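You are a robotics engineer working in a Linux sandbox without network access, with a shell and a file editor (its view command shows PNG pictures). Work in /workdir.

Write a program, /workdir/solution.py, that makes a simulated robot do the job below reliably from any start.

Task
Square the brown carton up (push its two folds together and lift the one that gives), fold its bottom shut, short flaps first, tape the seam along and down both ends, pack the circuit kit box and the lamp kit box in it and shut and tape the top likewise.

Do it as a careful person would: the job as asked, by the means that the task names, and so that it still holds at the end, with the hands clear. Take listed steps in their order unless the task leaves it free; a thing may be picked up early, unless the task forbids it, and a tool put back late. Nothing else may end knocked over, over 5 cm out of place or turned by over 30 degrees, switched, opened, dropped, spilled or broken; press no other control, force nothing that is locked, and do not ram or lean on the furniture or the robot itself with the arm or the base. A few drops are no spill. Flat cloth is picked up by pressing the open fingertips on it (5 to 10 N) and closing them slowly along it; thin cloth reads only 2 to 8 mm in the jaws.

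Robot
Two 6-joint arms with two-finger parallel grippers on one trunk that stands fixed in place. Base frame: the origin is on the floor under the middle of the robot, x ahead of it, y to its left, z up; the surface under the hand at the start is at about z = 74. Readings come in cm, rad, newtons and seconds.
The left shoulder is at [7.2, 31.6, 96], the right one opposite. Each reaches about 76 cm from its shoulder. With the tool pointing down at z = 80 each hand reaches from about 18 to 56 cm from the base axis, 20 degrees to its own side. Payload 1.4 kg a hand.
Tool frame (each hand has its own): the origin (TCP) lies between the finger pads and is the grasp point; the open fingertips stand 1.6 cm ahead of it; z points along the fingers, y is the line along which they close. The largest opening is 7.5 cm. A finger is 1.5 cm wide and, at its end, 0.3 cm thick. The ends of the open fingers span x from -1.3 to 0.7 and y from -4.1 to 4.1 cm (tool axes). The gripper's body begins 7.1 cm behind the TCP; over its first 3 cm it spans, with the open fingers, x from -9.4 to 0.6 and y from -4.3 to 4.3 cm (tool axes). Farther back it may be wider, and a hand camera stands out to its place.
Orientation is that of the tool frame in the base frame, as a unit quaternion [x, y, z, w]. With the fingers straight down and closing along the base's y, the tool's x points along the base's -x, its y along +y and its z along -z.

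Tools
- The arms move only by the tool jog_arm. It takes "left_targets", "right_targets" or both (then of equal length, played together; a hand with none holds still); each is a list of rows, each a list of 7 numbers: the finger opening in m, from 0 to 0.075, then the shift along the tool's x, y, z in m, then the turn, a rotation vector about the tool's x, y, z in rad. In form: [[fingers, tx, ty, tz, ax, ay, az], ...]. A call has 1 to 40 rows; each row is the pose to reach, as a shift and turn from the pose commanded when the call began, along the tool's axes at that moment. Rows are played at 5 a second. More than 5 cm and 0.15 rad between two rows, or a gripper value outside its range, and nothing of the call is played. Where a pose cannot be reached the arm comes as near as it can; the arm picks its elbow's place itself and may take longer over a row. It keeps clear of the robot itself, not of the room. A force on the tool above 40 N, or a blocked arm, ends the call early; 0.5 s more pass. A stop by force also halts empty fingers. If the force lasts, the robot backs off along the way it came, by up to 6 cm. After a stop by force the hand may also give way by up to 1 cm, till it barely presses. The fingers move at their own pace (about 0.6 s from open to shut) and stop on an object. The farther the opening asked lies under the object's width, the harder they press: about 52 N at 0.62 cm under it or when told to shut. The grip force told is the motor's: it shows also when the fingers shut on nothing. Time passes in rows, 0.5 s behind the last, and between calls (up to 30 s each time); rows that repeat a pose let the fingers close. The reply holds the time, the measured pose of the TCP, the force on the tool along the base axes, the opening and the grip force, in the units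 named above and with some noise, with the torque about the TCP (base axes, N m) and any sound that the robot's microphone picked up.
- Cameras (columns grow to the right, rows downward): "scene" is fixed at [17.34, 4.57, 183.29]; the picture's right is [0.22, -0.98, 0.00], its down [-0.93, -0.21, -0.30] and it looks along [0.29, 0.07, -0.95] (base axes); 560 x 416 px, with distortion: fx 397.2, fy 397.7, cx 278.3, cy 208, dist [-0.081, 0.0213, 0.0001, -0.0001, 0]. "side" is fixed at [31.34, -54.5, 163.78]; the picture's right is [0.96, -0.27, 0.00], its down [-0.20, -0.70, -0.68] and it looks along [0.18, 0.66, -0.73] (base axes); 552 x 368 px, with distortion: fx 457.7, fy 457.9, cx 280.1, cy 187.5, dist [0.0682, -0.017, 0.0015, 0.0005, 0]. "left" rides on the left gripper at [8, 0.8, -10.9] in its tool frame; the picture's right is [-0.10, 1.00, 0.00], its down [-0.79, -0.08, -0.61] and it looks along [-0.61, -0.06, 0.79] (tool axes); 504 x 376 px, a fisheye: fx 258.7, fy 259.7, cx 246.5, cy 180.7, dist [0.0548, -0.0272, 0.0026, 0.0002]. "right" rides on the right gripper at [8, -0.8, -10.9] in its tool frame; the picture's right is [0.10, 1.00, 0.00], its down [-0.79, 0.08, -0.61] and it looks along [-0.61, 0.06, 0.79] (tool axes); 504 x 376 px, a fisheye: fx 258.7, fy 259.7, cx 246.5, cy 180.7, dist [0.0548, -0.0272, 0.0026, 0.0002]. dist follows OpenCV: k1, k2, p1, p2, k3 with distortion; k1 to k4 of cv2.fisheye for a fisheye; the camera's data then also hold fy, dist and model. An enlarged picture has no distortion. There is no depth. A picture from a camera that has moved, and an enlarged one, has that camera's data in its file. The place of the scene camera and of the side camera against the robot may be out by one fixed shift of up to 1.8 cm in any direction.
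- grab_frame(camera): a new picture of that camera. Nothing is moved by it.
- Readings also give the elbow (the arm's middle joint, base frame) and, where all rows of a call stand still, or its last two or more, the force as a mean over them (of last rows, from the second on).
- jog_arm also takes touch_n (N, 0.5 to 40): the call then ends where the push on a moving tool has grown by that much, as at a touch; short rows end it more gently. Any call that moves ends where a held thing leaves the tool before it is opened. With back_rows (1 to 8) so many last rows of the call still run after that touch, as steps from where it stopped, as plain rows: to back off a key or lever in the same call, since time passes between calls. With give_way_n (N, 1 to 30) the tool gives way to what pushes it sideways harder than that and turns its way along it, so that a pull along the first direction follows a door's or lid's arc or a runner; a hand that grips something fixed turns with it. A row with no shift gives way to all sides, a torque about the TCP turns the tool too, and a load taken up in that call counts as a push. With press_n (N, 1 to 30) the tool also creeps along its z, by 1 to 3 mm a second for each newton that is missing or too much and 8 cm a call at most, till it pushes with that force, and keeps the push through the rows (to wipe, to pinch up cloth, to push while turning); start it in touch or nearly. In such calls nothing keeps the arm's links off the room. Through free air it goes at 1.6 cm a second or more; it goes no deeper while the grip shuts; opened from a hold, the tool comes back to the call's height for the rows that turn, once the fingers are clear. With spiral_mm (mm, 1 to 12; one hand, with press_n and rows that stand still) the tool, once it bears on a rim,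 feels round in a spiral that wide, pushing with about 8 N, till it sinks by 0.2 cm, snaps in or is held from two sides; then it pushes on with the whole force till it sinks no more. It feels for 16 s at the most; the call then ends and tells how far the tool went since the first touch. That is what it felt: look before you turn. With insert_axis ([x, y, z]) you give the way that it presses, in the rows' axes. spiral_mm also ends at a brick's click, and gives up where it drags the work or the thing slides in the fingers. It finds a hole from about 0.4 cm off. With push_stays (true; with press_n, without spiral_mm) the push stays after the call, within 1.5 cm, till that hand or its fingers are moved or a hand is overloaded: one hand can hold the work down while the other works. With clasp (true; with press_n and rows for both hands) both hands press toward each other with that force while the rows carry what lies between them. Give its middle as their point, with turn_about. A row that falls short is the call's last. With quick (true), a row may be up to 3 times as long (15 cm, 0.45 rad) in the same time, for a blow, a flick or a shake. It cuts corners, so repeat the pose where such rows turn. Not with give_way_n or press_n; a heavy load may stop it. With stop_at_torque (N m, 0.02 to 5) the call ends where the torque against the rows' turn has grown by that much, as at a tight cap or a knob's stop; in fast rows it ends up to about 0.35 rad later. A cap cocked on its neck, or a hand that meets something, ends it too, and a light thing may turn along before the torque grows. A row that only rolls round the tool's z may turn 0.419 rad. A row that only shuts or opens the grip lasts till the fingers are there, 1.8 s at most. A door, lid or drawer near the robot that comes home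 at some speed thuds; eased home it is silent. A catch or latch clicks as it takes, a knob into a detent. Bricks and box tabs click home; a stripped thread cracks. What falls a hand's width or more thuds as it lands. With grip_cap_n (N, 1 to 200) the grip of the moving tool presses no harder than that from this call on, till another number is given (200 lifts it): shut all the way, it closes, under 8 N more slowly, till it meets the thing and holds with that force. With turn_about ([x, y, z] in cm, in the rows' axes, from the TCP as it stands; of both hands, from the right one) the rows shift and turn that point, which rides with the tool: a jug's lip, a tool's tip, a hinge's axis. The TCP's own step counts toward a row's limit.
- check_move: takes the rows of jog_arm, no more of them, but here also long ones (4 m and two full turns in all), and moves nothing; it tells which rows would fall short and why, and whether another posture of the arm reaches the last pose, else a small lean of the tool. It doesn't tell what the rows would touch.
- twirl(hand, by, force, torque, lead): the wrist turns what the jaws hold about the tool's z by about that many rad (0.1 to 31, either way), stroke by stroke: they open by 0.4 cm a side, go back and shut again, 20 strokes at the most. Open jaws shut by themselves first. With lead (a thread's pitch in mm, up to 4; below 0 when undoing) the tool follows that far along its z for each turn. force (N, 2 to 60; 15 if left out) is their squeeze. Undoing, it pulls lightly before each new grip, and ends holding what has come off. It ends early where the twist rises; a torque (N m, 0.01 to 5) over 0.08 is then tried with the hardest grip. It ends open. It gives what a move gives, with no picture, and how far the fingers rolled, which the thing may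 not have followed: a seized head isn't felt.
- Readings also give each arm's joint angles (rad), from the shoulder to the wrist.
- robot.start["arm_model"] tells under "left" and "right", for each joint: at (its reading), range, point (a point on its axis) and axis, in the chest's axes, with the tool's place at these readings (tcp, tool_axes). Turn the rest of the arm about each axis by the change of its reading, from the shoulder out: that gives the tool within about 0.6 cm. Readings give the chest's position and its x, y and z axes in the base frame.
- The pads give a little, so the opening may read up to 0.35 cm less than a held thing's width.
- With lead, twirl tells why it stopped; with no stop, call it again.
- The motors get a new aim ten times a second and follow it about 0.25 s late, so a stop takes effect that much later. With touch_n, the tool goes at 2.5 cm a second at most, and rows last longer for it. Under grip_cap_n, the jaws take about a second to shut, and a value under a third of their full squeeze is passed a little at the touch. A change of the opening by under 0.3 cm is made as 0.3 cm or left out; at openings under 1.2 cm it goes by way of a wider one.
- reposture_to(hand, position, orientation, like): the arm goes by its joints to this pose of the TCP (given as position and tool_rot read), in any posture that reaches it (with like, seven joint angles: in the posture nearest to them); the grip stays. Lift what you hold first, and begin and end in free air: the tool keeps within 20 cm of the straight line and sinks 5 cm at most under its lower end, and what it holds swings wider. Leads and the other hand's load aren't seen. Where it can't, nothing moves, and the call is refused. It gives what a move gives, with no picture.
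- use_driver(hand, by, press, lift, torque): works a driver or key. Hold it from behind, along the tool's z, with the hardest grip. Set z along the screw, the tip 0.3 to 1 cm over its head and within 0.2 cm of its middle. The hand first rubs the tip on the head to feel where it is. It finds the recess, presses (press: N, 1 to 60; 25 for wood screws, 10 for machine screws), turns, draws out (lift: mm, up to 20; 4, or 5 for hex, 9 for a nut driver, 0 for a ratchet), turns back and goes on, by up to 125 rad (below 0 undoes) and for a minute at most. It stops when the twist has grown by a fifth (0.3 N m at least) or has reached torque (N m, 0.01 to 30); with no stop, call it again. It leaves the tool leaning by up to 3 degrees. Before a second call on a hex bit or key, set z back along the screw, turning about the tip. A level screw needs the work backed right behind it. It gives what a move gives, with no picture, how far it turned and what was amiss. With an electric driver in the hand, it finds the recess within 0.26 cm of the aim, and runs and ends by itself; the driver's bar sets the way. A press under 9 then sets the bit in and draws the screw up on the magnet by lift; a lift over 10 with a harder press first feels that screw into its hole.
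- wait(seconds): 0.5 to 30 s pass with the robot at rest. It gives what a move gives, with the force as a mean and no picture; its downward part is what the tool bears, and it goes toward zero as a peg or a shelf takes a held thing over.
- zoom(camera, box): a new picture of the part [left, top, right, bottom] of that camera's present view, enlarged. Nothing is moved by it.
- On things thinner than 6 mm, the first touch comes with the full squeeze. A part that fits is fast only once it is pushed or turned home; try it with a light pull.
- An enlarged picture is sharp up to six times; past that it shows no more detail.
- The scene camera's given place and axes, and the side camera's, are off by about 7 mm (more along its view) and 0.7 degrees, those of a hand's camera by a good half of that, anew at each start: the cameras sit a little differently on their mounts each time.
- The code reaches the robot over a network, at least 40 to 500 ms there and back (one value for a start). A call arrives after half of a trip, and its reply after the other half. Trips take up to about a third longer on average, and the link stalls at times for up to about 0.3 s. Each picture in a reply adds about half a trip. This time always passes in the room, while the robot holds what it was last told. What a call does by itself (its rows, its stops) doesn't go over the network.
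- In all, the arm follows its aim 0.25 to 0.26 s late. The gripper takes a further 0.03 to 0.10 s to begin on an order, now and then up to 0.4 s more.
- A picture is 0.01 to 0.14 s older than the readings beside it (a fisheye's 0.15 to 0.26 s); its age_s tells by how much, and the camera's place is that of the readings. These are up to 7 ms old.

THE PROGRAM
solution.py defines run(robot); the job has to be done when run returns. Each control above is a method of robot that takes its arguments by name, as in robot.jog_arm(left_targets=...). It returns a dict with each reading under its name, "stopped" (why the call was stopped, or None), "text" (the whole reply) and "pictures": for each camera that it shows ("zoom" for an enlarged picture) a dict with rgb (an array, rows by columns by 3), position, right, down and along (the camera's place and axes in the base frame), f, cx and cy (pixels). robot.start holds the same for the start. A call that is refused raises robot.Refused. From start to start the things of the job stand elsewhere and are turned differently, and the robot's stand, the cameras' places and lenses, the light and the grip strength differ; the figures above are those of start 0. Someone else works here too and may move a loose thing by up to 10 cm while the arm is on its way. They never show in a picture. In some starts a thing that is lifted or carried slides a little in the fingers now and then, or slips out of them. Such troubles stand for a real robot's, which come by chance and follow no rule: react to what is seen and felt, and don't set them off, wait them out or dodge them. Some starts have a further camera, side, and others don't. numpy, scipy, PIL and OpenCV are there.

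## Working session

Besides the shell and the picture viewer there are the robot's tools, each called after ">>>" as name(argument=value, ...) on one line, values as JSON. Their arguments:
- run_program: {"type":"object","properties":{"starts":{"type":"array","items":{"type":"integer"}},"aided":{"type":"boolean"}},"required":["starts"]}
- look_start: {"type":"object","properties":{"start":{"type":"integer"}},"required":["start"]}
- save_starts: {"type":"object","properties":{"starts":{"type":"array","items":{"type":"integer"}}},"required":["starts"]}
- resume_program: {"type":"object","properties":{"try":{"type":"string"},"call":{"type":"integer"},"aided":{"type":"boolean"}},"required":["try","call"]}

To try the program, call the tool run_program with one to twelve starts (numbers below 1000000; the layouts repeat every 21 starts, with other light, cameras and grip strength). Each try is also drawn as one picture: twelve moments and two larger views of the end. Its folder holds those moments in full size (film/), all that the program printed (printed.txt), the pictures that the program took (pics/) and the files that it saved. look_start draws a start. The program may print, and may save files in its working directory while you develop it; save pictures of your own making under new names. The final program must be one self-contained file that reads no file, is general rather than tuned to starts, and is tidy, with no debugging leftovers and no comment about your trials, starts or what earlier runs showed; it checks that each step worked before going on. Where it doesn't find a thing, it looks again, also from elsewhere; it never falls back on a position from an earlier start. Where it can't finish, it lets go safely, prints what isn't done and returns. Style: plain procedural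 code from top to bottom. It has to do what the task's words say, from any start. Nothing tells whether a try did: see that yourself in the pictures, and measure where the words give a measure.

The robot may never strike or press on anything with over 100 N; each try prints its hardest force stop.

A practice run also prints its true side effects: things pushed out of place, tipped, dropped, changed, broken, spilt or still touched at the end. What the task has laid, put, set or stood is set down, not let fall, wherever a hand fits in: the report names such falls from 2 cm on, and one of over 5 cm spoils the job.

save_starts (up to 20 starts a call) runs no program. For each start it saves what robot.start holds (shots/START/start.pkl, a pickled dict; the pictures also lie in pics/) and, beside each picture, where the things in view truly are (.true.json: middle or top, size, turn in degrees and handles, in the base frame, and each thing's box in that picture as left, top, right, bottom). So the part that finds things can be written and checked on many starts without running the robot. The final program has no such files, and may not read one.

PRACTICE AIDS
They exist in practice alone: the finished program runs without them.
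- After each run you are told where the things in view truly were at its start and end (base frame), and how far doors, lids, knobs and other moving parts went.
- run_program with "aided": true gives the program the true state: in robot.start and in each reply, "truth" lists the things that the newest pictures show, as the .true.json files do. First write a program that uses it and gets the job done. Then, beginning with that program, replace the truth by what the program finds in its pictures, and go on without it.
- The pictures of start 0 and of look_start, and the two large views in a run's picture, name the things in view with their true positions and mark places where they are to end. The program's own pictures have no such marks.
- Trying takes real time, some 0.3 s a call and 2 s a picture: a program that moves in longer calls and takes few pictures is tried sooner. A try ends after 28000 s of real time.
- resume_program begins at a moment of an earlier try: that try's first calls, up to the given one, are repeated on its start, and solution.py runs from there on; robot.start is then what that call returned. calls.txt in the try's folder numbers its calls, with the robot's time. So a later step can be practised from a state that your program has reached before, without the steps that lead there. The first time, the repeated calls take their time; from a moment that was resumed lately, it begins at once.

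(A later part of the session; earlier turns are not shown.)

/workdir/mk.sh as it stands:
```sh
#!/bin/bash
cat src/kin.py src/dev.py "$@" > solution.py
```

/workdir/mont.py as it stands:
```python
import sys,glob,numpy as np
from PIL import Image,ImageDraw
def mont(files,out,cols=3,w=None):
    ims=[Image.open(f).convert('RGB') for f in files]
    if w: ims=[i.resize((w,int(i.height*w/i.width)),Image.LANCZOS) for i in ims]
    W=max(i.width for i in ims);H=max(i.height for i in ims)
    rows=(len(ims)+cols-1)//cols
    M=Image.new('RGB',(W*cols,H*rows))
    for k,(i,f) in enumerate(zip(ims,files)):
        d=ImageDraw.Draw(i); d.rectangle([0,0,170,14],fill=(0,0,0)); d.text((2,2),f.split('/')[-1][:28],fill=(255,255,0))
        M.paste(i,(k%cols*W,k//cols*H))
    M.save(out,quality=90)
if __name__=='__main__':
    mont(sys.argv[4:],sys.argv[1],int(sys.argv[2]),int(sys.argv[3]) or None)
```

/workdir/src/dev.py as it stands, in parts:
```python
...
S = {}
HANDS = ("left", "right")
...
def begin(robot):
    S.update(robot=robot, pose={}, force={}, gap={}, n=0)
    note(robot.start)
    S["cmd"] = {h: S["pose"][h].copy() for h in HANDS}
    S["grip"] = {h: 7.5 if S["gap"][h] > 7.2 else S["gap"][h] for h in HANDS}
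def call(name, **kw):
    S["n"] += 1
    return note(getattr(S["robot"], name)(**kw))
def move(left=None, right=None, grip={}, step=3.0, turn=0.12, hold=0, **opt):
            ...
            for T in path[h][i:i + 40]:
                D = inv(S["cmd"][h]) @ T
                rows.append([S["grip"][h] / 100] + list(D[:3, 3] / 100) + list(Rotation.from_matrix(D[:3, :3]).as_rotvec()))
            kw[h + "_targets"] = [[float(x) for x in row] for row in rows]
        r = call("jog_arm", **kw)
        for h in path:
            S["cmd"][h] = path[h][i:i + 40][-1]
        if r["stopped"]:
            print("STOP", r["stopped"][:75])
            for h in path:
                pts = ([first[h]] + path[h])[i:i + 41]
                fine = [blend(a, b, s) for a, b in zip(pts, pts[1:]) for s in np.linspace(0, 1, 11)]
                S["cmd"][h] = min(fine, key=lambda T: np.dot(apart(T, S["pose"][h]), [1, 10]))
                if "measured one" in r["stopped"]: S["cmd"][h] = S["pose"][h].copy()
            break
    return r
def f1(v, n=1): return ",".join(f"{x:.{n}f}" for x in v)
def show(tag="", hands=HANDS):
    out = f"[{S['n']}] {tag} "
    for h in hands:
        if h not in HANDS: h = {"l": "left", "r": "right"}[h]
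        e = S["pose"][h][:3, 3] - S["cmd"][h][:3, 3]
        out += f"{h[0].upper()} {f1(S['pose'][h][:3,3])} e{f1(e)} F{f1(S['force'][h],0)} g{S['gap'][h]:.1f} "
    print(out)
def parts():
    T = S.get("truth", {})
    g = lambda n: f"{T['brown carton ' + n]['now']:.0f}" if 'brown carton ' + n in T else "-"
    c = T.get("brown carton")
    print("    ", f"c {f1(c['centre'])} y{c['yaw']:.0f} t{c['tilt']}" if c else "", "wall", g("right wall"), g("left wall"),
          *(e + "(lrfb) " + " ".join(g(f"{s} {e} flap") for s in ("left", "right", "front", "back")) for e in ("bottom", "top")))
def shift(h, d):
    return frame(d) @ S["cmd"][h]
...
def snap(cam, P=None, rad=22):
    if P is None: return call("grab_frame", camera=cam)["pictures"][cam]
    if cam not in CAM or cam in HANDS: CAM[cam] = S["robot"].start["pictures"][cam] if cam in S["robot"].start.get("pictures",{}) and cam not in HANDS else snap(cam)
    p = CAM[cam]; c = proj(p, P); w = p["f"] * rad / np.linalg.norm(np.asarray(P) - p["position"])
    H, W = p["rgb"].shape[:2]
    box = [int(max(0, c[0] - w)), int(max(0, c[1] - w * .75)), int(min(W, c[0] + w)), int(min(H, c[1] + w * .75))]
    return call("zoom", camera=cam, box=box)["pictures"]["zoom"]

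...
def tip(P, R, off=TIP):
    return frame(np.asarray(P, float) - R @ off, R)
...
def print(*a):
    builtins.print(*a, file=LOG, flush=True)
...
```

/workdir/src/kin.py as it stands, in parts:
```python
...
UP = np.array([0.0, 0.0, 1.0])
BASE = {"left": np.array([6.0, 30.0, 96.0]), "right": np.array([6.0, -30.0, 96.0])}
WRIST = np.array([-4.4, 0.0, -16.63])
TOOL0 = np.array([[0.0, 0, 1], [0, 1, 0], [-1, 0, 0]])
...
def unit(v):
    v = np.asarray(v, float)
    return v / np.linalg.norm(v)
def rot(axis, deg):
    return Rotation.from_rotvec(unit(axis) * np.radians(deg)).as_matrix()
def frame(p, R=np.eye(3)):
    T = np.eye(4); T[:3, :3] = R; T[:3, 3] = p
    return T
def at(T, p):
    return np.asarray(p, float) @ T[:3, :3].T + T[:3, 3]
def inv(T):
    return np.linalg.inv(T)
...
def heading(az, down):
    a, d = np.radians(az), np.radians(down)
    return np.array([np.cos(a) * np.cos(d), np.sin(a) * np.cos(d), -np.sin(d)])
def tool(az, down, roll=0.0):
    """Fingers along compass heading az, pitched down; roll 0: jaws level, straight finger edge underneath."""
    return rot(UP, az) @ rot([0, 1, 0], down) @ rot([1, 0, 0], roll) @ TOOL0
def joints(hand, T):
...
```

View /workdir/v/a.jpg

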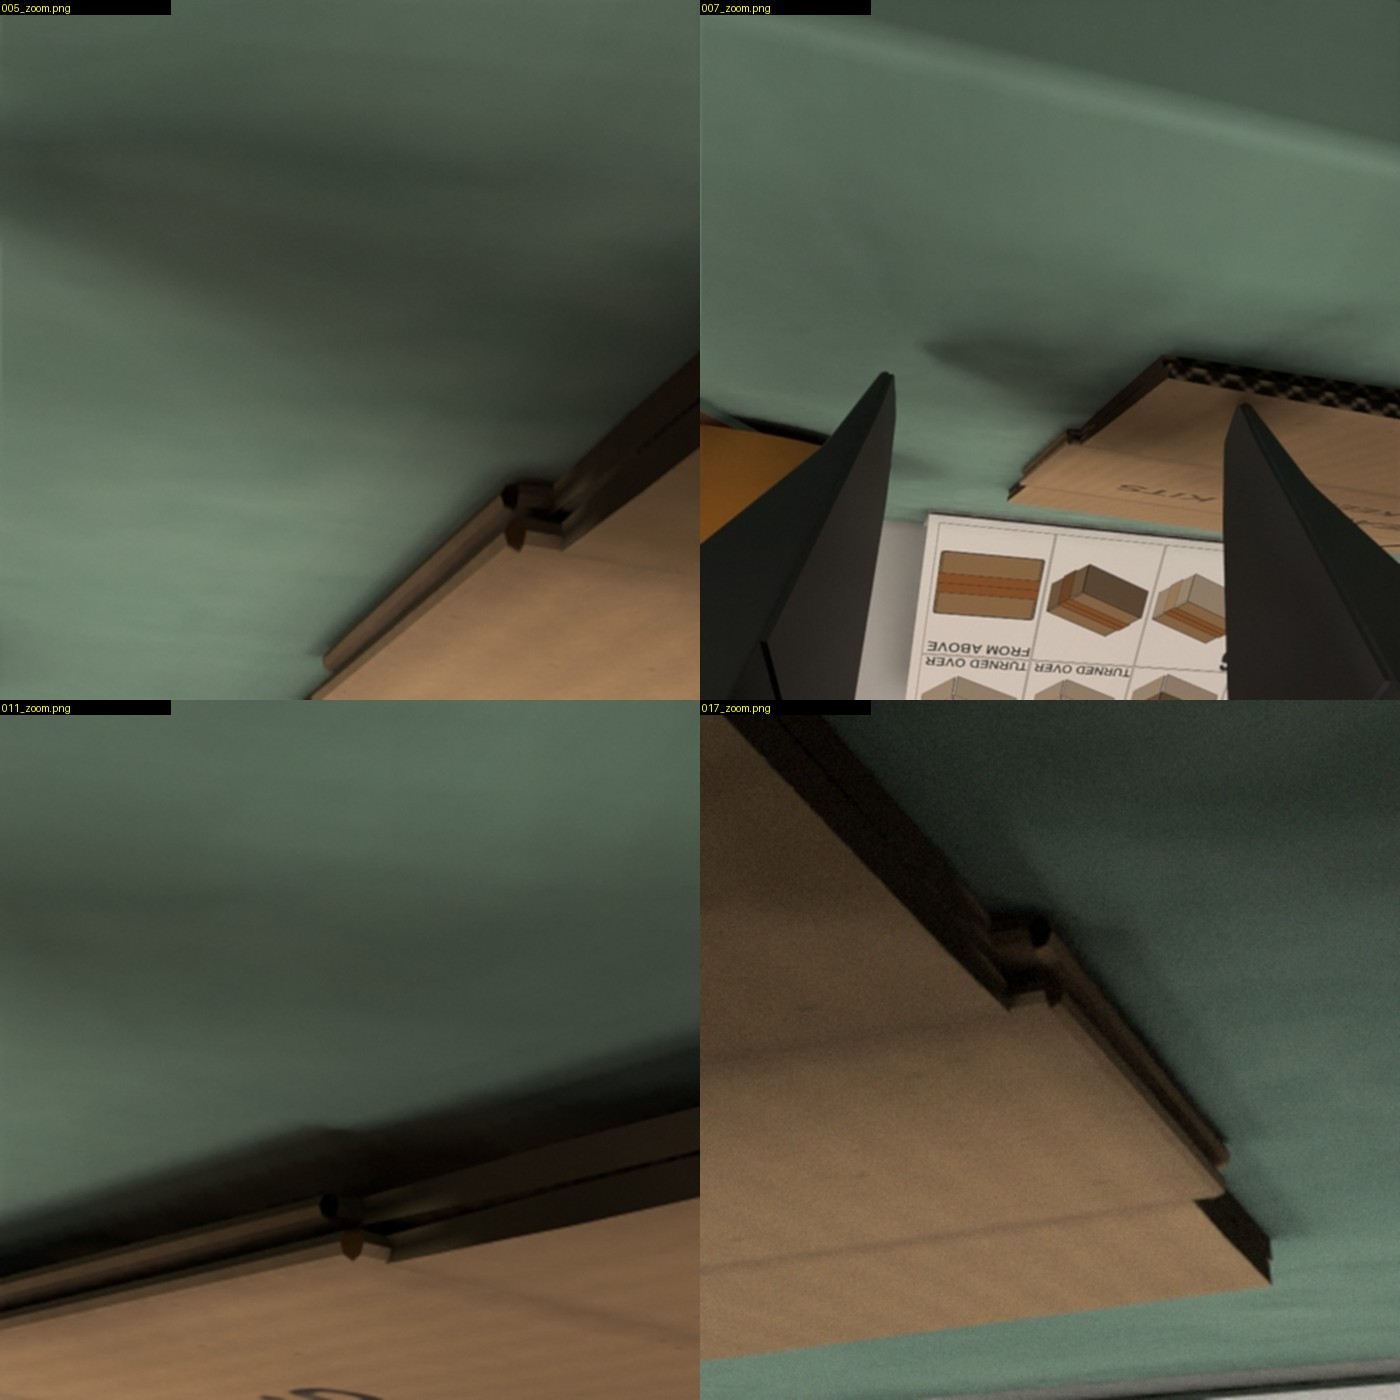

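```bash
cd /workdir
cat >> src/dev.py <<'E'
def touch(h, d, n=13, step=0.2, back=0.1):
    r = move(**{h: shift(h, d)}, step=step, touch_n=n)
    hit = bool(r["stopped"])
    if hit and back: move(**{h: shift(h, -back * unit(d))}, hold=1)
    return hit
def wall():
    T = S["truth"]
    return [T[n]["now"] for n in ("brown carton right wall", "brown carton left wall") if n in T], T.get("brown carton", {}).get("tilt")
E
sed -i 's/print("STOP", r\["stopped"\]\[:75\])/if "as was asked" not in r["stopped"]: print("STOP", r["stopped"][:90])/' src/dev.py
cat > e4.py <<'E'
def run(robot):
    begin(robot)
    RL=tool(-70,42,-90); RR=tool(55,42,90)
    move(left=tip([47,20,88],RL),right=tip([42,-22,88],RR),grip=dict(left=0,right=0))
    snap('scene',[47,0,76],30)
    for hl,hr in ((0.0,0.45),(0.0,0.7),(0.0,0.2),(0.2,0.45)):
        c=S['truth']['brown carton']; o=np.array(c['centre'][:2]+[74.]); u=heading(c['yaw'],0)
        move(left=tip(o-12.5*u+[0,0,2],RL),right=tip(o+27.5*u+[0,0,2],RR),step=1.5,hold=1)
        for h in HANDS: touch(h,[0,0,-3])
        show('down')
        move(left=shift('left',1.5*u+[0,0,hl]),right=shift('right',-1.5*u+[0,0,hr]),step=0.5,hold=1)
        for k in range(4):
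            move(left=shift('left',1.*u),right=shift('right',-1.*u),step=0.5,hold=2); show(f'push {hl} {hr} {wall()}')
            if wall()[0][0]>5: break
        if wall()[0][0]>5: break
        snap('right',o+26*u,5);snap('scene',[47,0,76],30)
        move(left=shift('left',-6*u),right=shift('right',6*u),step=1,hold=1)
    snap('side',[47,0,76],30);parts()
E
./mk.sh e4.py
```

```text
(no output)
```

>>> run_program(starts=[2], aided=true)

```text
start 2: the program ran to its end; ended at 86 s after 53 calls; force stops 4, the hardest at 42 N; side effects: none; picture: runs/010_start2/film.png
truly, at the start (base frame, cm): brown carton middle [48.0, 4.7, 74.2], turned -104.0 degrees; circuit kit box middle [49.1, 32.3, 77.2], turned 18.0 degrees; brown carton inside top [43.6, 5.8, 81.8], turned -104.0 degrees; lamp kit box middle [45.8, 46.6, 77.2], turned -130.0 degrees; red tape gun middle [54.0, -29.7, 76.9], turned 16.0 degrees; brown carton right bottom flap middle [35.2, -11.1, 74.4], turned to -0.0 degrees (shut 90.0, open 0.0); brown carton right wall middle [43.4, -13.2, 74.4], turned to 2.0 degrees (shut 90.0, open 0.0); brown carton back bottom flap middle [35.7, -7.6, 75.1], turned to 0.0 degrees (shut 90.0, open 0.0); brown carton back wall middle [44.3, -9.8, 75.1], turned to 178.0 degrees (shut 90.0, open 0.0); brown carton back top flap middle [52.9, -12.0, 75.1], turned to 0.0 degrees (shut 90.0, open 0.0); scrap tray middle [56.5, -63.0, 75.5], turned -90.0 degrees
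truly, at the end (base frame, cm): brown carton middle [49.5, -2.5, 74.2], turned -109.0 degrees; circuit kit box middle [49.1, 32.3, 77.2], turned 18.0 degrees; brown carton inside top [45.3, -1.0, 81.8], turned -109.0 degrees; lamp kit box middle [45.8, 46.6, 77.2], turned -130.0 degrees; brown carton right wall middle [43.3, -20.0, 74.4], turned to 2.0 degrees (shut 90.0, open 0.0); brown carton left wall middle [50.6, 0.8, 74.8], turned to 2.0 degrees (shut 90.0, open 0.0); brown carton left bottom flap middle [42.6, 3.6, 74.8], turned to 0.0 degrees (shut 90.0, open 0.0); brown carton right bottom flap middle [35.3, -17.2, 74.4], turned to -0.0 degrees (shut 90.0, open 0.0); brown carton right top flap middle [51.4, -22.8, 74.4], turned to -0.0 degrees (shut 90.0, open 0.0); brown carton left top flap middle [58.6, -2.0, 74.8], turned to 0.0 degrees (shut 90.0, open 0.0); brown carton back wall middle [44.5, -16.6, 75.1], turned to 178.0 degrees (shut 90.0, open 0.0); brown carton front bottom flap middle [41.1, 0.4, 74.2], turned to 0.0 degrees (shut 90.0, open 0.0); brown carton back bottom flap middle [36.1, -13.7, 75.1], turned to 0.0 degrees (shut 90.0, open 0.0); brown carton back top flap middle [52.9, -19.6, 75.1], turned to 0.4 degrees (shut 90.0, open 0.0); brown carton front top flap middle [57.8, -5.4, 74.2], turned to 0.1 degrees (shut 90.0, open 0.0); carton leaflet middle [76.5, 13.9, 87.3], turned -89.0 degrees
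truly, parts that move: brown carton right bottom flap turns from 90 (shut) to 0 (open) degrees: -0 at the start, -0 to -0 on the way, -0 at the end; brown carton right wall turns from 90 (shut) to 0 (open) degrees: 2 at the start, 2 to 2 on the way, 2 at the end; brown carton back bottom flap turns from 90 (shut) to 0 (open) degrees: 0 at the start, 0 to 0 on the way, 0 at the end; brown carton back wall turns from 90 (shut) to 0 (open) degrees: 178 at the start, 178 to 178 on the way, 178 at the end; brown carton back top flap turns from 90 (shut) to 0 (open) degrees: 0 at the start, 0 to 0.4 on the way, 0.4 at the end; brown carton left bottom flap turns from 90 (shut) to 0 (open) degrees: 0 at the start, 0 to 0 on the way, 0 at the end; brown carton left wall turns from 90 (shut) to 0 (open) degrees: 2 at the start, 2 to 2 on the way, 2 at the end; brown carton front bottom flap turns from 90 (shut) to 0 (open) degrees: 0 at the start, 0 to 0 on the way, 0 at the end
```

```bash
cd /workdir; d=$(ls -d runs/* | tail -1); cat $d/log.txt $d/printed.txt; python3 mont.py v/a.jpg 3 480 $(ls $d/pics/*zoom.png | tail -6)
```

```text
[6] down L 50.2,17.7,74.9 e-0.1,-0.1,0.9 F-0,2,1 g0.0 R 41.5,-23.0,75.5 e1.1,-0.2,0.0 F-0,1,-1 g0.0 
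[8] push 0.0 0.45 ([2.0, 2.0], 0) L 49.6,15.5,74.8 e-0.2,0.1,0.7 F5,2,-2 g0.0 R 41.7,-20.6,76.0 e0.7,-0.2,0.1 F0,-2,2 g0.0 
[9] push 0.0 0.45 ([2.0, 2.0], 0) L 49.2,14.4,74.8 e-0.3,-0.1,0.8 F3,2,-2 g0.0 R 42.0,-19.5,76.0 e0.7,-0.1,0.2 F-2,-2,4 g0.0 
[10] push 0.0 0.45 ([2.0, 2.0], 0) L 48.9,13.5,74.8 e-0.3,-0.0,0.7 F3,2,-1 g0.0 R 42.3,-18.6,76.1 e0.8,-0.2,0.3 F-4,-1,4 g0.0 
[11] push 0.0 0.45 ([2.0, 2.0], 0) L 48.6,12.5,74.8 e-0.4,-0.0,0.7 F5,1,-4 g0.0 R 42.5,-17.6,76.1 e0.8,-0.1,0.2 F-3,-1,7 g0.0 
[19] down L 48.4,13.2,75.2 e-0.3,-0.1,1.1 F-0,1,1 g0.0 R 40.9,-27.6,75.4 e1.4,-0.1,0.0 F4,-1,-1 g0.0 
[21] push 0.0 0.7 ([2.0], 0) L 47.5,10.8,75.0 e-0.7,-0.0,0.9 F5,1,-3 g0.0 R 40.9,-25.2,75.9 e0.8,-0.2,-0.1 F0,-3,-0 g0.0 
[22] push 0.0 0.7 ([2.0], 1) L 47.3,9.9,75.0 e-0.6,-0.0,1.0 F5,0,-4 g0.0 R 41.2,-24.2,76.1 e0.9,-0.2,0.0 F0,-3,-0 g0.0 
[23] push 0.0 0.7 ([2.0], 1) L 47.0,8.9,75.0 e-0.7,-0.0,0.9 F1,1,-2 g0.0 R 41.3,-23.2,76.1 e0.8,-0.1,0.0 F0,-2,0 g0.0 
[24] push 0.0 0.7 ([2.0], 1) L 46.8,7.9,75.1 e-0.7,-0.0,1.0 F4,1,-3 g0.0 R 41.7,-22.2,76.2 e0.9,-0.0,0.1 F-0,-2,2 g0.0 
[31] down L 46.5,8.3,75.5 e-0.6,-0.1,1.4 F-3,1,3 g0.0 R 39.8,-32.5,74.5 e1.2,-0.0,0.5 F-4,-5,10 g0.0 
STOP stopped in row 5 (right hand): the force on the tool passed its limit at 40 N (the reading
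[33] push 0.0 0.2 ([2.0], 0) L 45.8,6.2,75.5 e-0.2,-0.0,0.1 F0,-1,1 g0.0 R 40.2,-30.6,74.6 e-0.4,-0.1,-0.3 F-2,-6,4 g0.0 
STOP stopped in row 4 (right hand): the force on the tool passed its limit at 40 N (the reading
[34] push 0.0 0.2 ([2.0], 0) L 45.7,5.5,75.5 e0.0,0.0,0.0 F-2,-0,-0 g0.0 R 40.4,-30.2,74.6 e0.0,0.0,0.0 F-1,2,1 g0.0 
[35] push 0.0 0.2 ([2.0], 0) L 45.1,4.7,75.5 e-0.3,0.1,0.0 F2,0,-0 g0.0 R 40.5,-29.3,74.6 e-0.1,-0.1,-0.0 F0,-5,1 g0.0 
[36] push 0.0 0.2 ([2.0], 0) L 44.9,3.7,75.6 e-0.3,0.1,0.1 F-1,1,2 g0.0 R 40.6,-28.4,74.6 e-0.2,-0.1,-0.0 F1,-5,-0 g0.0 
[43] down L 49.3,10.7,74.5 e-0.3,-0.3,0.5 F-4,1,6 g0.0 R 38.8,-29.2,74.6 e-0.3,0.2,0.6 F-5,-3,10 g0.0 
[45] push 0.2 0.45 ([2.0, 2.0], 0) L 50.6,9.4,74.4 e1.6,0.8,0.1 F7,10,3 g0.0 R 39.4,-27.8,74.6 e-0.3,-0.8,0.1 F-10,-23,15 g0.0 
STOP stopped in row 4 (right hand): the force on the tool passed its limit at 40 N (the reading
[46] push 0.2 0.45 ([2.0, 2.0], 0) L 51.6,9.4,74.3 e0.0,0.0,0.0 F-3,1,1 g0.0 R 39.5,-27.9,74.7 e0.0,0.0,0.0 F-5,-5,4 g0.0 
[47] push 0.2 0.45 ([2.0, 2.0], 0) L 52.3,9.2,74.3 e1.0,0.7,-0.1 F6,7,2 g0.0 R 39.7,-27.5,74.6 e-0.1,-0.6,-0.0 F-8,-19,13 g0.0 
STOP stopped in row 5 (right hand): the force on the tool passed its limit at 42 N (the reading
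[48] push 0.2 0.45 ([2.0, 2.0], 0) L 53.2,9.4,74.2 e0.0,0.0,0.0 F0,2,-0 g0.0 R 39.9,-27.5,74.6 e0.0,0.0,0.0 F-5,-4,6 g0.0 
     c 49.5,-2.5,74.2 y-109 t0 wall 2 2 bottom(lrfb) 0 -0 0 0 top(lrfb) 0 - 0 0
```

View /workdir/v/a.jpg

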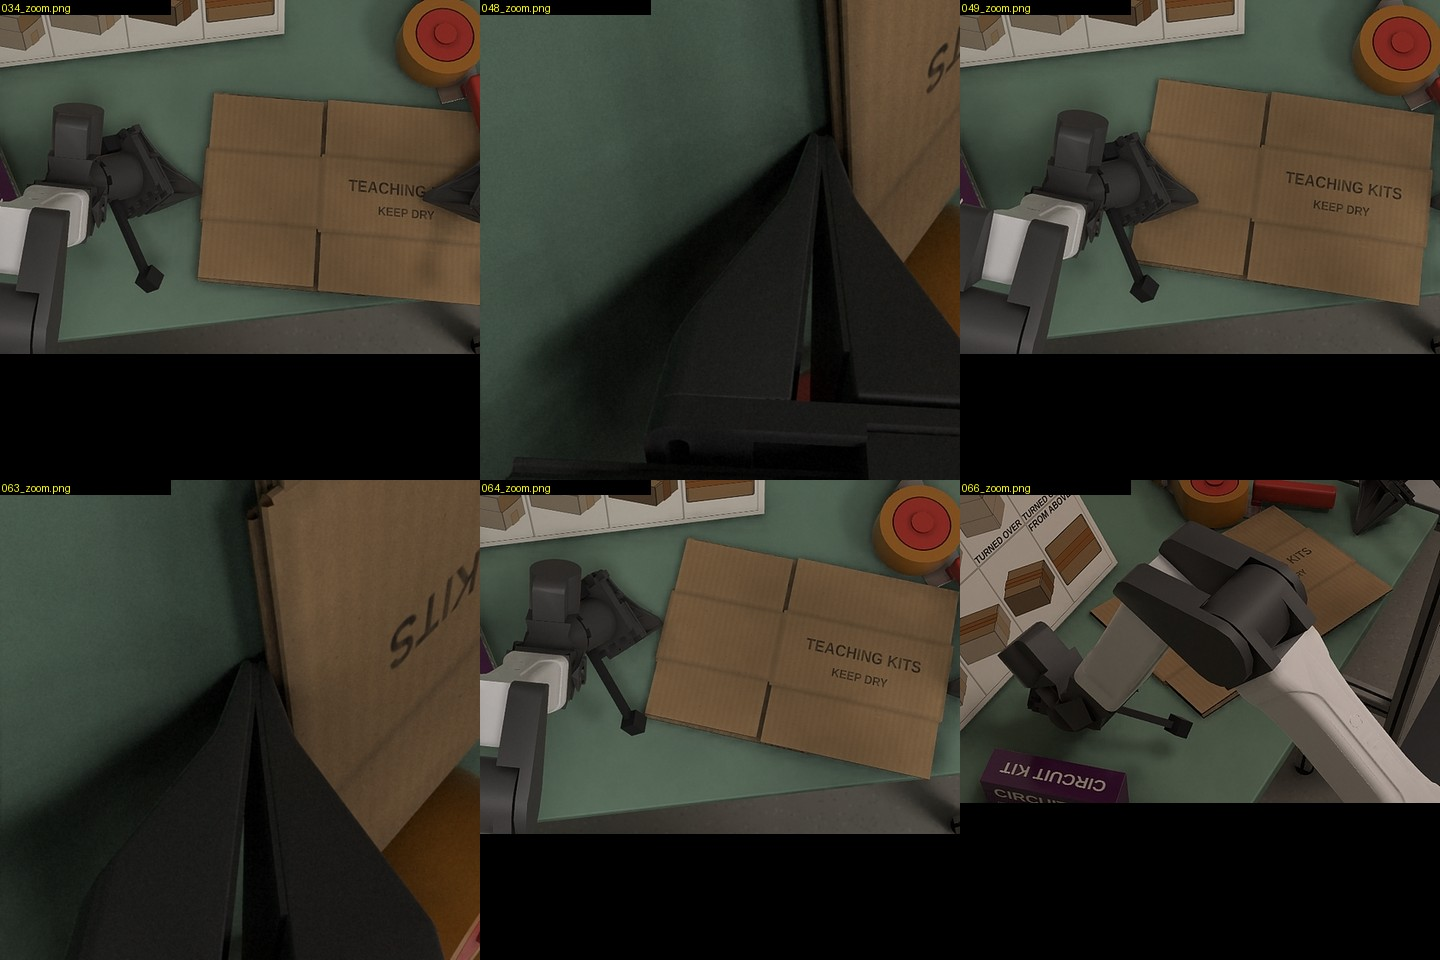

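```bash
cd /workdir; cat >> src/dev.py <<'E'
def qread(h, r=None):
    q = np.array((r or S["last"])[h + "_joint angles"])[[0, 1, 3, 4, 5, 6]]
    s = 1 if h == "right" else -1
    return np.array([s * q[0], q[1], q[2], q[3], -s * (q[4] - np.pi / 2), s * q[5]])
def chain(h, q):
    R1 = rot(UP, np.degrees(q[0])); ay = R1[:, 1]
    p1 = BASE[h]; p2 = p1 + 2 * R1[:, 0]
    R2 = R1 @ rot([0, 1, 0], np.degrees(q[1])); p3 = p2 + R2 @ [0, 0, 26.4]
    R3 = R2 @ rot([0, 1, 0], np.degrees(q[2]) - 90); p4 = p3 + R3 @ [24.5, 0, 6]
    R4 = R3 @ rot([0, 1, 0], np.degrees(q[3])); p5 = p4 + R4 @ [7.4, 0, 0]
    R5 = R4 @ rot(UP, np.degrees(q[4])); R = R5 @ rot([1, 0, 0], np.degrees(q[5])) @ TOOL0
    return [p1, p2, p3, p4, p5, p5], [UP, ay, ay, ay, R4[:, 2], R5[:, 0]], frame(p5 - R @ WRIST, R)
def jshow(tag, h):
    r = S["last"]; q = qread(h); P, A, T = chain(h, q)
    F = np.array(r[h + "_force"]); M = np.array(r[h + "_ft_torque"])
    tau = [a @ (M + np.cross(T[:3, 3] - p, F) / 100) for p, a in zip(P, A)]
    print(f"[{S['n']}] {tag} {h[0]} z{T[2,3]:.2f} e{f1(S['pose'][h][:3,3]-S['cmd'][h][:3,3])} dq {f1(np.degrees(q - joints(h, S['cmd'][h])[0]))} tau {f1(tau)} F{f1(F,0)}")
E
cat > e5.py <<'E'
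def run(robot):
    begin(robot)
    h='left'
    move(left=tip([45,22,90],tool(-10,60)),grip=dict(left=0))
    for R in (tool(-10,60),tool(-70,42,-90),tool(-10,35,-90)):
        move(left=tip([45,21,85],R),hold=2); jshow('hi',h)
        move(left=tip([45,21,76],R),hold=2); jshow('near',h)
        for z in (75,74.5,74,73.6,73.2,72.8,72.4):
            r=move(left=tip([45,21,z],R),step=.25,hold=3); jshow(f'z{z}',h)
            if S['force'][h][2]>22 or r['stopped']: break
        move(left=tip([45,21,76],R),hold=2); jshow('near',h)
        r=move(left=tip([45,21,72],R),step=.2,touch_n=13); jshow('touch',h); print(r['stopped'])
        call('wait',seconds=1); jshow('wait',h)
        r=move(left=tip([45,21,76],R),hold=2); jshow('near',h)
    R=tool(-10,60)
    move(left=tip([45,21,80],R),hold=2);move(left=tip([45,21,75],R),hold=2)
    r=move(left=S['cmd'][h],hold=10,press_n=5); jshow('press5',h); print(r['text'][-300:])
    r=call('wait',seconds=1); jshow('wait',h)
    r=move(left=S['cmd'][h],hold=3); jshow('still',h)
E
./mk.sh e5.py
```

```text
(no output)
```

>>> run_program(starts=[2], aided=true)

```text
start 2: the program ran to its end; ended at 77 s after 38 calls; force stops 1, the hardest at 40 N; side effects: none; picture: runs/011_start2/film.png
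truly, at the start (base frame, cm): brown carton middle [48.0, 4.7, 74.2], turned -104.0 degrees; circuit kit box middle [49.1, 32.3, 77.2], turned 18.0 degrees; brown carton inside top [43.6, 5.8, 81.8], turned -104.0 degrees; lamp kit box middle [45.8, 46.6, 77.2], turned -130.0 degrees; red tape gun middle [54.0, -29.7, 76.9], turned 16.0 degrees; brown carton right bottom flap middle [35.2, -11.1, 74.4], turned to -0.0 degrees (shut 90.0, open 0.0); brown carton right wall middle [43.4, -13.2, 74.4], turned to 2.0 degrees (shut 90.0, open 0.0); brown carton back bottom flap middle [35.7, -7.6, 75.1], turned to 0.0 degrees (shut 90.0, open 0.0); brown carton back wall middle [44.3, -9.8, 75.1], turned to 178.0 degrees (shut 90.0, open 0.0); brown carton back top flap middle [52.9, -12.0, 75.1], turned to 0.0 degrees (shut 90.0, open 0.0); scrap tray middle [56.5, -63.0, 75.5], turned -90.0 degrees
truly, at the end (base frame, cm): brown carton middle [48.0, 4.7, 74.2], turned -104.0 degrees; circuit kit box middle [48.8, 31.9, 77.2], turned 18.0 degrees; brown carton inside top [43.6, 5.8, 81.8], turned -104.0 degrees; lamp kit box middle [45.8, 46.6, 77.2], turned -130.0 degrees; brown carton left bottom flap middle [40.6, 10.2, 74.8], turned to 0.0 degrees (shut 90.0, open 0.0); brown carton left wall middle [48.8, 8.2, 74.8], turned to 2.0 degrees (shut 90.0, open 0.0); brown carton front bottom flap middle [39.3, 6.9, 74.2], turned to 0.0 degrees (shut 90.0, open 0.0); brown carton left top flap middle [57.1, 6.1, 74.8], turned to 0.0 degrees (shut 90.0, open 0.0); brown carton front top flap middle [56.6, 2.6, 74.2], turned to 0.0 degrees (shut 90.0, open 0.0); brown carton back bottom flap middle [35.7, -7.6, 75.1], turned to 0.0 degrees (shut 90.0, open 0.0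); brown carton back wall middle [44.3, -9.8, 75.1], turned to 178.0 degrees (shut 90.0, open 0.0); brown carton right bottom flap middle [35.2, -11.1, 74.4], turned to -0.0 degrees (shut 90.0, open 0.0); carton leaflet middle [76.5, 13.9, 87.3], turned -89.0 degrees; brown carton back top flap middle [52.9, -12.0, 75.1], turned to 0.0 degrees (shut 90.0, open 0.0); brown carton right wall middle [43.4, -13.2, 74.4], turned to 2.0 degrees (shut 90.0, open 0.0); red tape gun middle [54.0, -29.7, 76.9], turned 16.0 degrees
truly, parts that move: brown carton right bottom flap turns from 90 (shut) to 0 (open) degrees: -0 at the start, -0 to -0 on the way, -0 at the end; brown carton right wall turns from 90 (shut) to 0 (open) degrees: 2 at the start, 2 to 2 on the way, 2 at the end; brown carton back bottom flap turns from 90 (shut) to 0 (open) degrees: 0 at the start, 0 to 0 on the way, 0 at the end; brown carton back wall turns from 90 (shut) to 0 (open) degrees: 178 at the start, 178 to 178 on the way, 178 at the end; brown carton back top flap turns from 90 (shut) to 0 (open) degrees: 0 at the start, 0 to 0 on the way, 0 at the end; brown carton left bottom flap turns from 90 (shut) to 0 (open) degrees: 0 at the start, 0 to 0 on the way, 0 at the end; brown carton left wall turns from 90 (shut) to 0 (open) degrees: 2 at the start, 2 to 2 on the way, 2 at the end; brown carton front bottom flap turns from 90 (shut) to 0 (open) degrees: 0 at the start, 0 to 0 on the way, 0 at the end
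```

```bash
cd /workdir; d=$(ls -d runs/* | tail -1); cat $d/log.txt $d/printed.txt
```

```text
[2] hi l z86.44 e-0.3,-0.1,0.2 dq -0.1,-0.5,0.0,0.7,-0.4,0.3 tau 0.4,-0.8,-0.7,-0.1,0.2,0.1 F0,1,2
[3] near l z77.43 e-0.0,-0.0,0.2 dq 0.1,-0.3,-0.3,0.8,-0.4,0.3 tau -0.2,-0.4,-0.0,0.1,-0.1,-0.0 F-1,-0,2
[4] z75 l z76.42 e-0.1,-0.1,0.2 dq -0.0,-0.4,-0.1,0.6,-0.4,0.3 tau 0.2,-1.1,-0.6,-0.1,0.1,0.1 F-0,1,3
[5] z74.5 l z75.89 e-0.1,-0.1,0.1 dq -0.1,-0.3,-0.1,0.7,-0.4,0.3 tau 0.1,-0.2,0.7,0.5,0.0,0.1 F-2,1,2
[6] z74 l z75.41 e-0.1,-0.0,0.2 dq 0.1,-0.5,0.0,0.7,-0.4,0.3 tau -0.0,-1.4,-1.1,-0.4,-0.0,0.1 F1,-0,3
[7] z73.6 l z74.95 e-0.1,-0.1,0.1 dq -0.0,-0.3,-0.0,0.5,-0.4,0.3 tau -0.1,-1.1,-0.7,-0.2,-0.1,0.0 F0,-0,3
[8] z73.2 l z74.56 e-0.2,-0.1,0.2 dq -0.0,-0.4,-0.1,1.0,-0.4,0.3 tau -0.2,-2.1,0.8,0.7,-0.1,0.1 F-7,1,9
[9] z72.8 l z74.47 e-0.2,0.0,0.4 dq -0.0,-1.0,-0.1,1.7,-0.2,0.3 tau 0.1,-6.6,0.1,0.9,0.1,0.1 F-14,4,25
[10] near l z77.20 e0.0,-0.0,-0.1 dq 0.1,-0.0,0.3,-0.5,-0.2,0.2 tau 0.1,1.1,0.4,0.0,0.0,0.1 F1,0,-4
[11] touch l z74.68 e-0.2,-0.0,-0.0 dq -0.0,-0.3,0.1,0.5,-0.4,0.3 tau 0.0,-0.6,1.3,0.8,0.1,0.0 F-5,1,4
stopped in row 17 (left hand): the force on the tool changed by as much as was asked; the commanded pose now lies on the row's line, as far along as the tool got
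[12] wait l z74.68 e-0.3,-0.0,-0.0 dq -0.0,-0.3,0.1,0.5,-0.2,0.2 tau 0.0,-1.2,-0.1,0.2,-0.0,0.1 F-2,1,4
[13] near l z77.05 e0.0,-0.1,-0.2 dq -0.0,0.3,0.3,-0.8,-0.2,0.2 tau -0.2,1.0,0.1,-0.2,-0.1,0.0 F2,-1,-4
[14] hi l z85.99 e0.1,0.2,-0.1 dq 0.0,0.0,-0.4,0.2,0.7,0.9 tau 0.0,-0.1,0.2,0.1,0.1,0.1 F-1,0,0
STOP stopped in row 5 (left hand): the force on the tool passed its limit at 40 N (the readings
[15] near l z78.82 e0.0,0.0,0.0 dq -0.0,0.0,-0.0,-0.0,-0.0,0.0 tau -0.2,-0.2,0.2,0.1,-0.2,-0.0 F-1,-0,1
[16] z75 l z78.40 e-0.3,-0.5,2.3 dq 0.4,-1.8,-0.9,4.4,-4.0,-1.4 tau 1.8,-11.4,-3.2,0.8,-1.3,-0.2 F-10,5,35
[17] near l z78.84 e-0.0,-0.5,1.8 dq 0.4,-0.9,-0.8,2.7,-4.0,-1.5 tau 1.7,-7.6,-2.7,0.3,-0.8,-0.3 F-5,4,22
[18] touch l z79.13 e0.1,-0.7,2.1 dq 0.4,-0.8,-1.0,2.5,-5.2,-2.0 tau 0.2,-4.1,-0.8,0.4,-0.7,-0.0 F-5,1,13
stopped in row 6 (left hand): the force on the tool changed by as much as was asked; the commanded pose now lies on the row's line, as far along as the tool got
[19] wait l z79.22 e0.1,-0.7,2.1 dq 0.4,-0.8,-1.1,2.5,-5.5,-2.0 tau 0.4,-4.2,-1.0,0.4,-0.7,-0.1 F-4,2,13
[20] near l z79.25 e0.1,-0.7,2.1 dq 0.4,-0.8,-1.1,2.5,-5.6,-2.0 tau 0.6,-3.7,-0.9,0.3,-0.5,-0.0 F-4,2,11
[21] hi l z87.49 e0.1,-0.1,1.5 dq 1.7,-3.5,-2.1,6.8,-4.4,-2.6 tau 0.6,0.6,-0.5,-0.1,0.4,0.1 F4,1,-3
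[22] near l z78.15 e-0.5,-0.7,1.2 dq 0.1,-5.0,0.5,6.5,-2.9,-3.6 tau 0.4,-1.0,-0.1,-0.4,0.0,-0.0 F-1,2,4
[23] z75 l z77.17 e-0.4,-0.8,1.3 dq 0.1,-5.1,0.7,6.4,-2.9,-3.6 tau 0.4,-1.8,-0.8,-0.9,-0.0,-0.1 F-0,1,5
[24] z74.5 l z76.81 e-0.5,-0.8,1.4 dq -0.1,-5.3,0.9,6.2,-2.8,-3.7 tau 0.0,-1.1,-0.4,-0.5,-0.2,-0.1 F-0,0,3
[25] z74 l z76.30 e-0.5,-0.8,1.4 dq -0.2,-5.3,1.1,6.1,-2.8,-3.7 tau 0.4,-1.1,-0.4,-0.5,-0.0,-0.1 F-0,1,3
[26] z73.6 l z75.91 e-0.5,-0.9,1.4 dq -0.4,-5.4,1.2,6.1,-2.5,-3.9 tau 0.5,-0.9,-0.3,-0.4,0.1,-0.0 F-0,2,3
[27] z73.2 l z75.42 e-0.5,-0.9,1.3 dq -0.4,-5.0,1.2,5.8,-2.5,-3.9 tau 0.3,-1.6,-0.7,-0.8,-0.1,-0.1 F0,1,5
[28] z72.8 l z75.01 e-0.5,-1.0,1.3 dq -0.5,-5.0,1.2,5.7,-2.4,-4.0 tau -0.1,-1.1,-0.7,-0.6,-0.1,-0.1 F1,-0,3
[29] z72.4 l z74.65 e-0.6,-1.0,1.3 dq -0.5,-5.0,1.5,5.4,-2.4,-4.0 tau 0.2,-1.4,-0.7,-0.7,-0.1,-0.1 F0,1,4
[30] near l z78.46 e-0.2,-0.6,1.5 dq 0.1,-4.9,0.7,5.1,-2.4,-4.0 tau -0.3,1.4,0.5,0.7,0.1,0.1 F1,-1,-4
[31] touch l z74.20 e-0.5,-1.0,1.3 dq -0.6,-5.0,1.5,5.6,-2.4,-4.0 tau 0.5,-1.6,-0.7,-0.8,0.0,-0.1 F0,1,5
None
[32] wait l z74.26 e-0.5,-1.0,1.3 dq -0.6,-5.0,1.5,5.4,-2.4,-4.0 tau -0.1,-1.2,-0.5,-0.6,-0.2,-0.1 F0,-0,4
[33] near l z78.42 e-0.1,-0.7,1.5 dq -0.1,-4.8,0.4,5.4,-2.4,-4.1 tau -0.3,2.0,0.8,0.9,0.2,0.2 F1,-1,-6
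[36] press5 l z76.50 e0.0,-0.9,0.3 dq 1.0,0.6,-2.8,4.0,-4.9,-1.8 tau 0.3,0.2,1.6,1.0,0.0,0.1 F-4,2,2
t_joint angles: [-0.253, 0.113, 0.0, 1.752, 1.281, 1.578, -0.243]
right_elbow: [10.9, -31.29, 122.2]
left joints allow a turn about the tool's z of: [2.269, -1.92]
chest position: [-0.01, -0.0, 96.0]
chest axes: [[1.0, 0.0, 0.0], [0.0, 1.0, 0.0], [0.0, 0.0, 1.0]]
stops so far: 1, the hardest at 40 N
[37] wait l z76.50 e0.0,-0.9,0.3 dq 1.1,0.6,-2.8,4.0,-4.9,-1.8 tau -0.1,0.4,0.8,0.5,-0.1,0.0 F-2,0,0
[38] still l z76.50 e0.1,-0.9,0.3 dq 1.1,0.6,-2.8,4.0,-4.9,-1.8 tau 0.0,0.1,0.7,0.5,-0.0,0.0 F-2,1,1
```

```bash
cd /workdir
cat >> src/dev.py <<'E'
def balls(h, T, gap):
    out = []
    for s in (-1, 1):
        for x, z, r in ((-0.3, 1.0, .6), (-0.6, -0.5, .8), (-0.3, -2.5, .9), (-2.2, -2.5, .9), (-0.5, -5, 1.1), (-3, -5, 1.1), (-5, -5.5, 1.1), (-8.3, -7.3, 1.1), (-4.4, -7.3, 1.1), (-0.5, -7.3, 1.1)):
            out.append([x, s * (gap / 2 + r - .4), z, r])
    out += [[x, y, -8.8, 1.5] for x in (-8, -4.4, -0.8) for y in (-2.9, 0, 2.9)]
    out += [[-4.4, 0, z, 3.2] for z in (-12, -16, -19.5)]
    yc = 0.8 if h == "left" else -0.8
    out += [[2, yc, -11.3, .7], [5, yc, -11.3, .7], [8.6, yc, -11.4, 1.7]]
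    out = np.array(out); out[:, :3] = at(T, out[:, :3])
    P, A, _ = chain(h, joints(h, T)[0])
    arm = [[*(P[4] + 6 * A[4]), 3.5], [*P[3], 4.0]] + [[*(P[3] + s * (P[2] - P[3])), 3.8] for s in (.25, .5, .75, 1)]
    return np.vstack([out, arm])
def gap_to(B, box, half):
    q = np.abs(at(inv(box), B[:, :3])) - half
    return np.linalg.norm(np.maximum(q, 0), axis=1) + np.minimum(q.max(1), 0) - B[:, 3]
def resync(h, T=None):
    T = S["cmd"][h] if T is None else T
    call("reposture_to", hand=h, position=[float(x) for x in T[:3, 3]], orientation=[float(x) for x in Rotation.from_matrix(T[:3, :3]).as_quat()])
    S["cmd"][h] = T.copy()
def land(h, depth=4, back=0.0):
    for _ in range(4):
        hit = touch(h, [0, 0, -depth], n=12, back=0)
        move(**{h: shift(h, [0, 0, -.15])}, hold=3)
        if S["force"][h][2] > 7: break
    z = S["pose"][h][2, 3]
    return z
E
cat > e4.py <<'E'
def run(robot):
    begin(robot)
    RL=tool(-45,50); RR=tool(45,50)
    move(left=tip([47,20,88],RL),right=tip([42,-22,88],RR),grip=dict(left=0,right=0))
    snap('scene',[47,0,76],30)
    c=S['truth']['brown carton']; o=np.array(c['centre'][:2]+[74.]); u=heading(c['yaw'],0); v=np.cross(UP,u)
    print(o,u)
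    for yl,yr,rl,rr in ((-45,45,-90,90),):
        RL=tool(c['yaw']+35,48,-60); RR=tool(c['yaw']+180-25,48,70)
        a,b=tip(o-13.5*u+[0,0,3],RL),tip(o+28.5*u+[0,0,3],RR)
        for n in ('circuit kit box','red tape gun'):
            t=S['truth'].get(n)
            if t: print(n,[gap_to(balls(h,frame([0,0,-3])@T,0),frame(t['centre'],rot(UP,t['yaw'])),np.array(t['size'])/2).min() for h,T in zip(HANDS,(a,b))])
        move(left=frame([0,0,8])@a,right=frame([0,0,8])@b)
        move(left=a,right=b,step=1.5,hold=1)
        for h in HANDS: land(h); jshow('land',h)
        snap('left',o-11*u,6);snap('right',o+26*u,6);snap('scene',[47,0,76],30)
E
./mk.sh e4.py
```

```text
(no output)
```

>>> run_program(starts=[2], aided=true)

```text
start 2: the program ran to its end; ended at 41 s after 25 calls; force stops 0; side effects: none; picture: runs/012_start2/film.png
truly, at the start (base frame, cm): brown carton middle [48.0, 4.7, 74.2], turned -104.0 degrees; circuit kit box middle [49.1, 32.3, 77.2], turned 18.0 degrees; brown carton inside top [43.6, 5.8, 81.8], turned -104.0 degrees; lamp kit box middle [45.8, 46.6, 77.2], turned -130.0 degrees; red tape gun middle [54.0, -29.7, 76.9], turned 16.0 degrees; brown carton right bottom flap middle [35.2, -11.1, 74.4], turned to -0.0 degrees (shut 90.0, open 0.0); brown carton right wall middle [43.4, -13.2, 74.4], turned to 2.0 degrees (shut 90.0, open 0.0); brown carton back bottom flap middle [35.7, -7.6, 75.1], turned to 0.0 degrees (shut 90.0, open 0.0); brown carton back wall middle [44.3, -9.8, 75.1], turned to 178.0 degrees (shut 90.0, open 0.0); brown carton back top flap middle [52.9, -12.0, 75.1], turned to 0.0 degrees (shut 90.0, open 0.0); scrap tray middle [56.5, -63.0, 75.5], turned -90.0 degrees
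truly, at the end (base frame, cm): brown carton middle [48.0, 4.7, 74.2], turned -104.0 degrees; circuit kit box middle [49.1, 32.3, 77.2], turned 18.0 degrees; brown carton inside top [43.6, 5.8, 81.8], turned -104.0 degrees; lamp kit box middle [45.8, 46.6, 77.2], turned -130.0 degrees; brown carton left wall middle [48.8, 8.2, 74.8], turned to 2.0 degrees (shut 90.0, open 0.0); brown carton right wall middle [43.4, -13.2, 74.4], turned to 2.0 degrees (shut 90.0, open 0.0); brown carton left bottom flap middle [40.6, 10.2, 74.8], turned to 0.0 degrees (shut 90.0, open 0.0); brown carton right bottom flap middle [35.2, -11.1, 74.4], turned to -0.0 degrees (shut 90.0, open 0.0); brown carton left top flap middle [57.1, 6.1, 74.8], turned to 0.0 degrees (shut 90.0, open 0.0); brown carton back wall middle [44.3, -9.8, 75.1], turned to 178.0 degrees (shut 90.0, open 0.0); brown carton front bottom flap middle [39.3, 6.9, 74.2], turned to 0.0 degrees (shut 90.0, open 0.0); brown carton back bottom flap middle [35.7, -7.6, 75.1], turned to 0.0 degrees (shut 90.0, open 0.0); red tape gun middle [54.0, -29.7, 76.9], turned 16.0 degrees; brown carton front top flap middle [56.6, 2.6, 74.2], turned to 0.0 degrees (shut 90.0, open 0.0); brown carton back top flap middle [52.9, -12.0, 75.1], turned to 0.0 degrees (shut 90.0, open 0.0); carton leaflet middle [76.5, 13.9, 87.3], turned -89.0 degrees
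truly, parts that move: brown carton right bottom flap turns from 90 (shut) to 0 (open) degrees: -0 at the start, -0 to -0 on the way, -0 at the end; brown carton right wall turns from 90 (shut) to 0 (open) degrees: 2 at the start, 2 to 2 on the way, 2 at the end; brown carton back bottom flap turns from 90 (shut) to 0 (open) degrees: 0 at the start, 0 to 0 on the way, 0 at the end; brown carton back wall turns from 90 (shut) to 0 (open) degrees: 178 at the start, 178 to 178 on the way, 178 at the end; brown carton back top flap turns from 90 (shut) to 0 (open) degrees: 0 at the start, 0 to 0 on the way, 0 at the end; brown carton left bottom flap turns from 90 (shut) to 0 (open) degrees: 0 at the start, 0 to 0 on the way, 0 at the end; brown carton left wall turns from 90 (shut) to 0 (open) degrees: 2 at the start, 2 to 2 on the way, 2 at the end; brown carton front bottom flap turns from 90 (shut) to 0 (open) degrees: 0 at the start, 0 to 0 on the way, 0 at the end
```

```bash
cd /workdir; d=$(ls -d runs/* | tail -1); cat $d/log.txt $d/printed.txt; python3 mont.py v/a.jpg 3 480 $(ls $d/pics/*zoom.png | tail -3); tail -1 $d/calls.txt
```

```text
[48.   4.7 74. ] [-0.24 -0.97 -0.  ]
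circuit kit box [np.float64(0.6740077774012534), np.float64(50.0770505894508)]
red tape gun [np.float64(39.82557781490481), np.float64(-1.8174765231411953)]
[12] land l z75.14 e0.0,-0.1,0.6 dq 0.3,-0.4,-0.4,1.1,-1.1,-0.1 tau 1.0,-0.6,0.4,0.5,-0.0,0.0 F-3,3,3
[20] land r z74.70 e-0.2,0.0,0.6 dq -0.2,-1.3,0.4,1.1,0.5,-0.4 tau -1.0,-0.4,-1.0,-0.5,-0.4,-0.1 F2,-3,-0
25 41.0 s zoom
```

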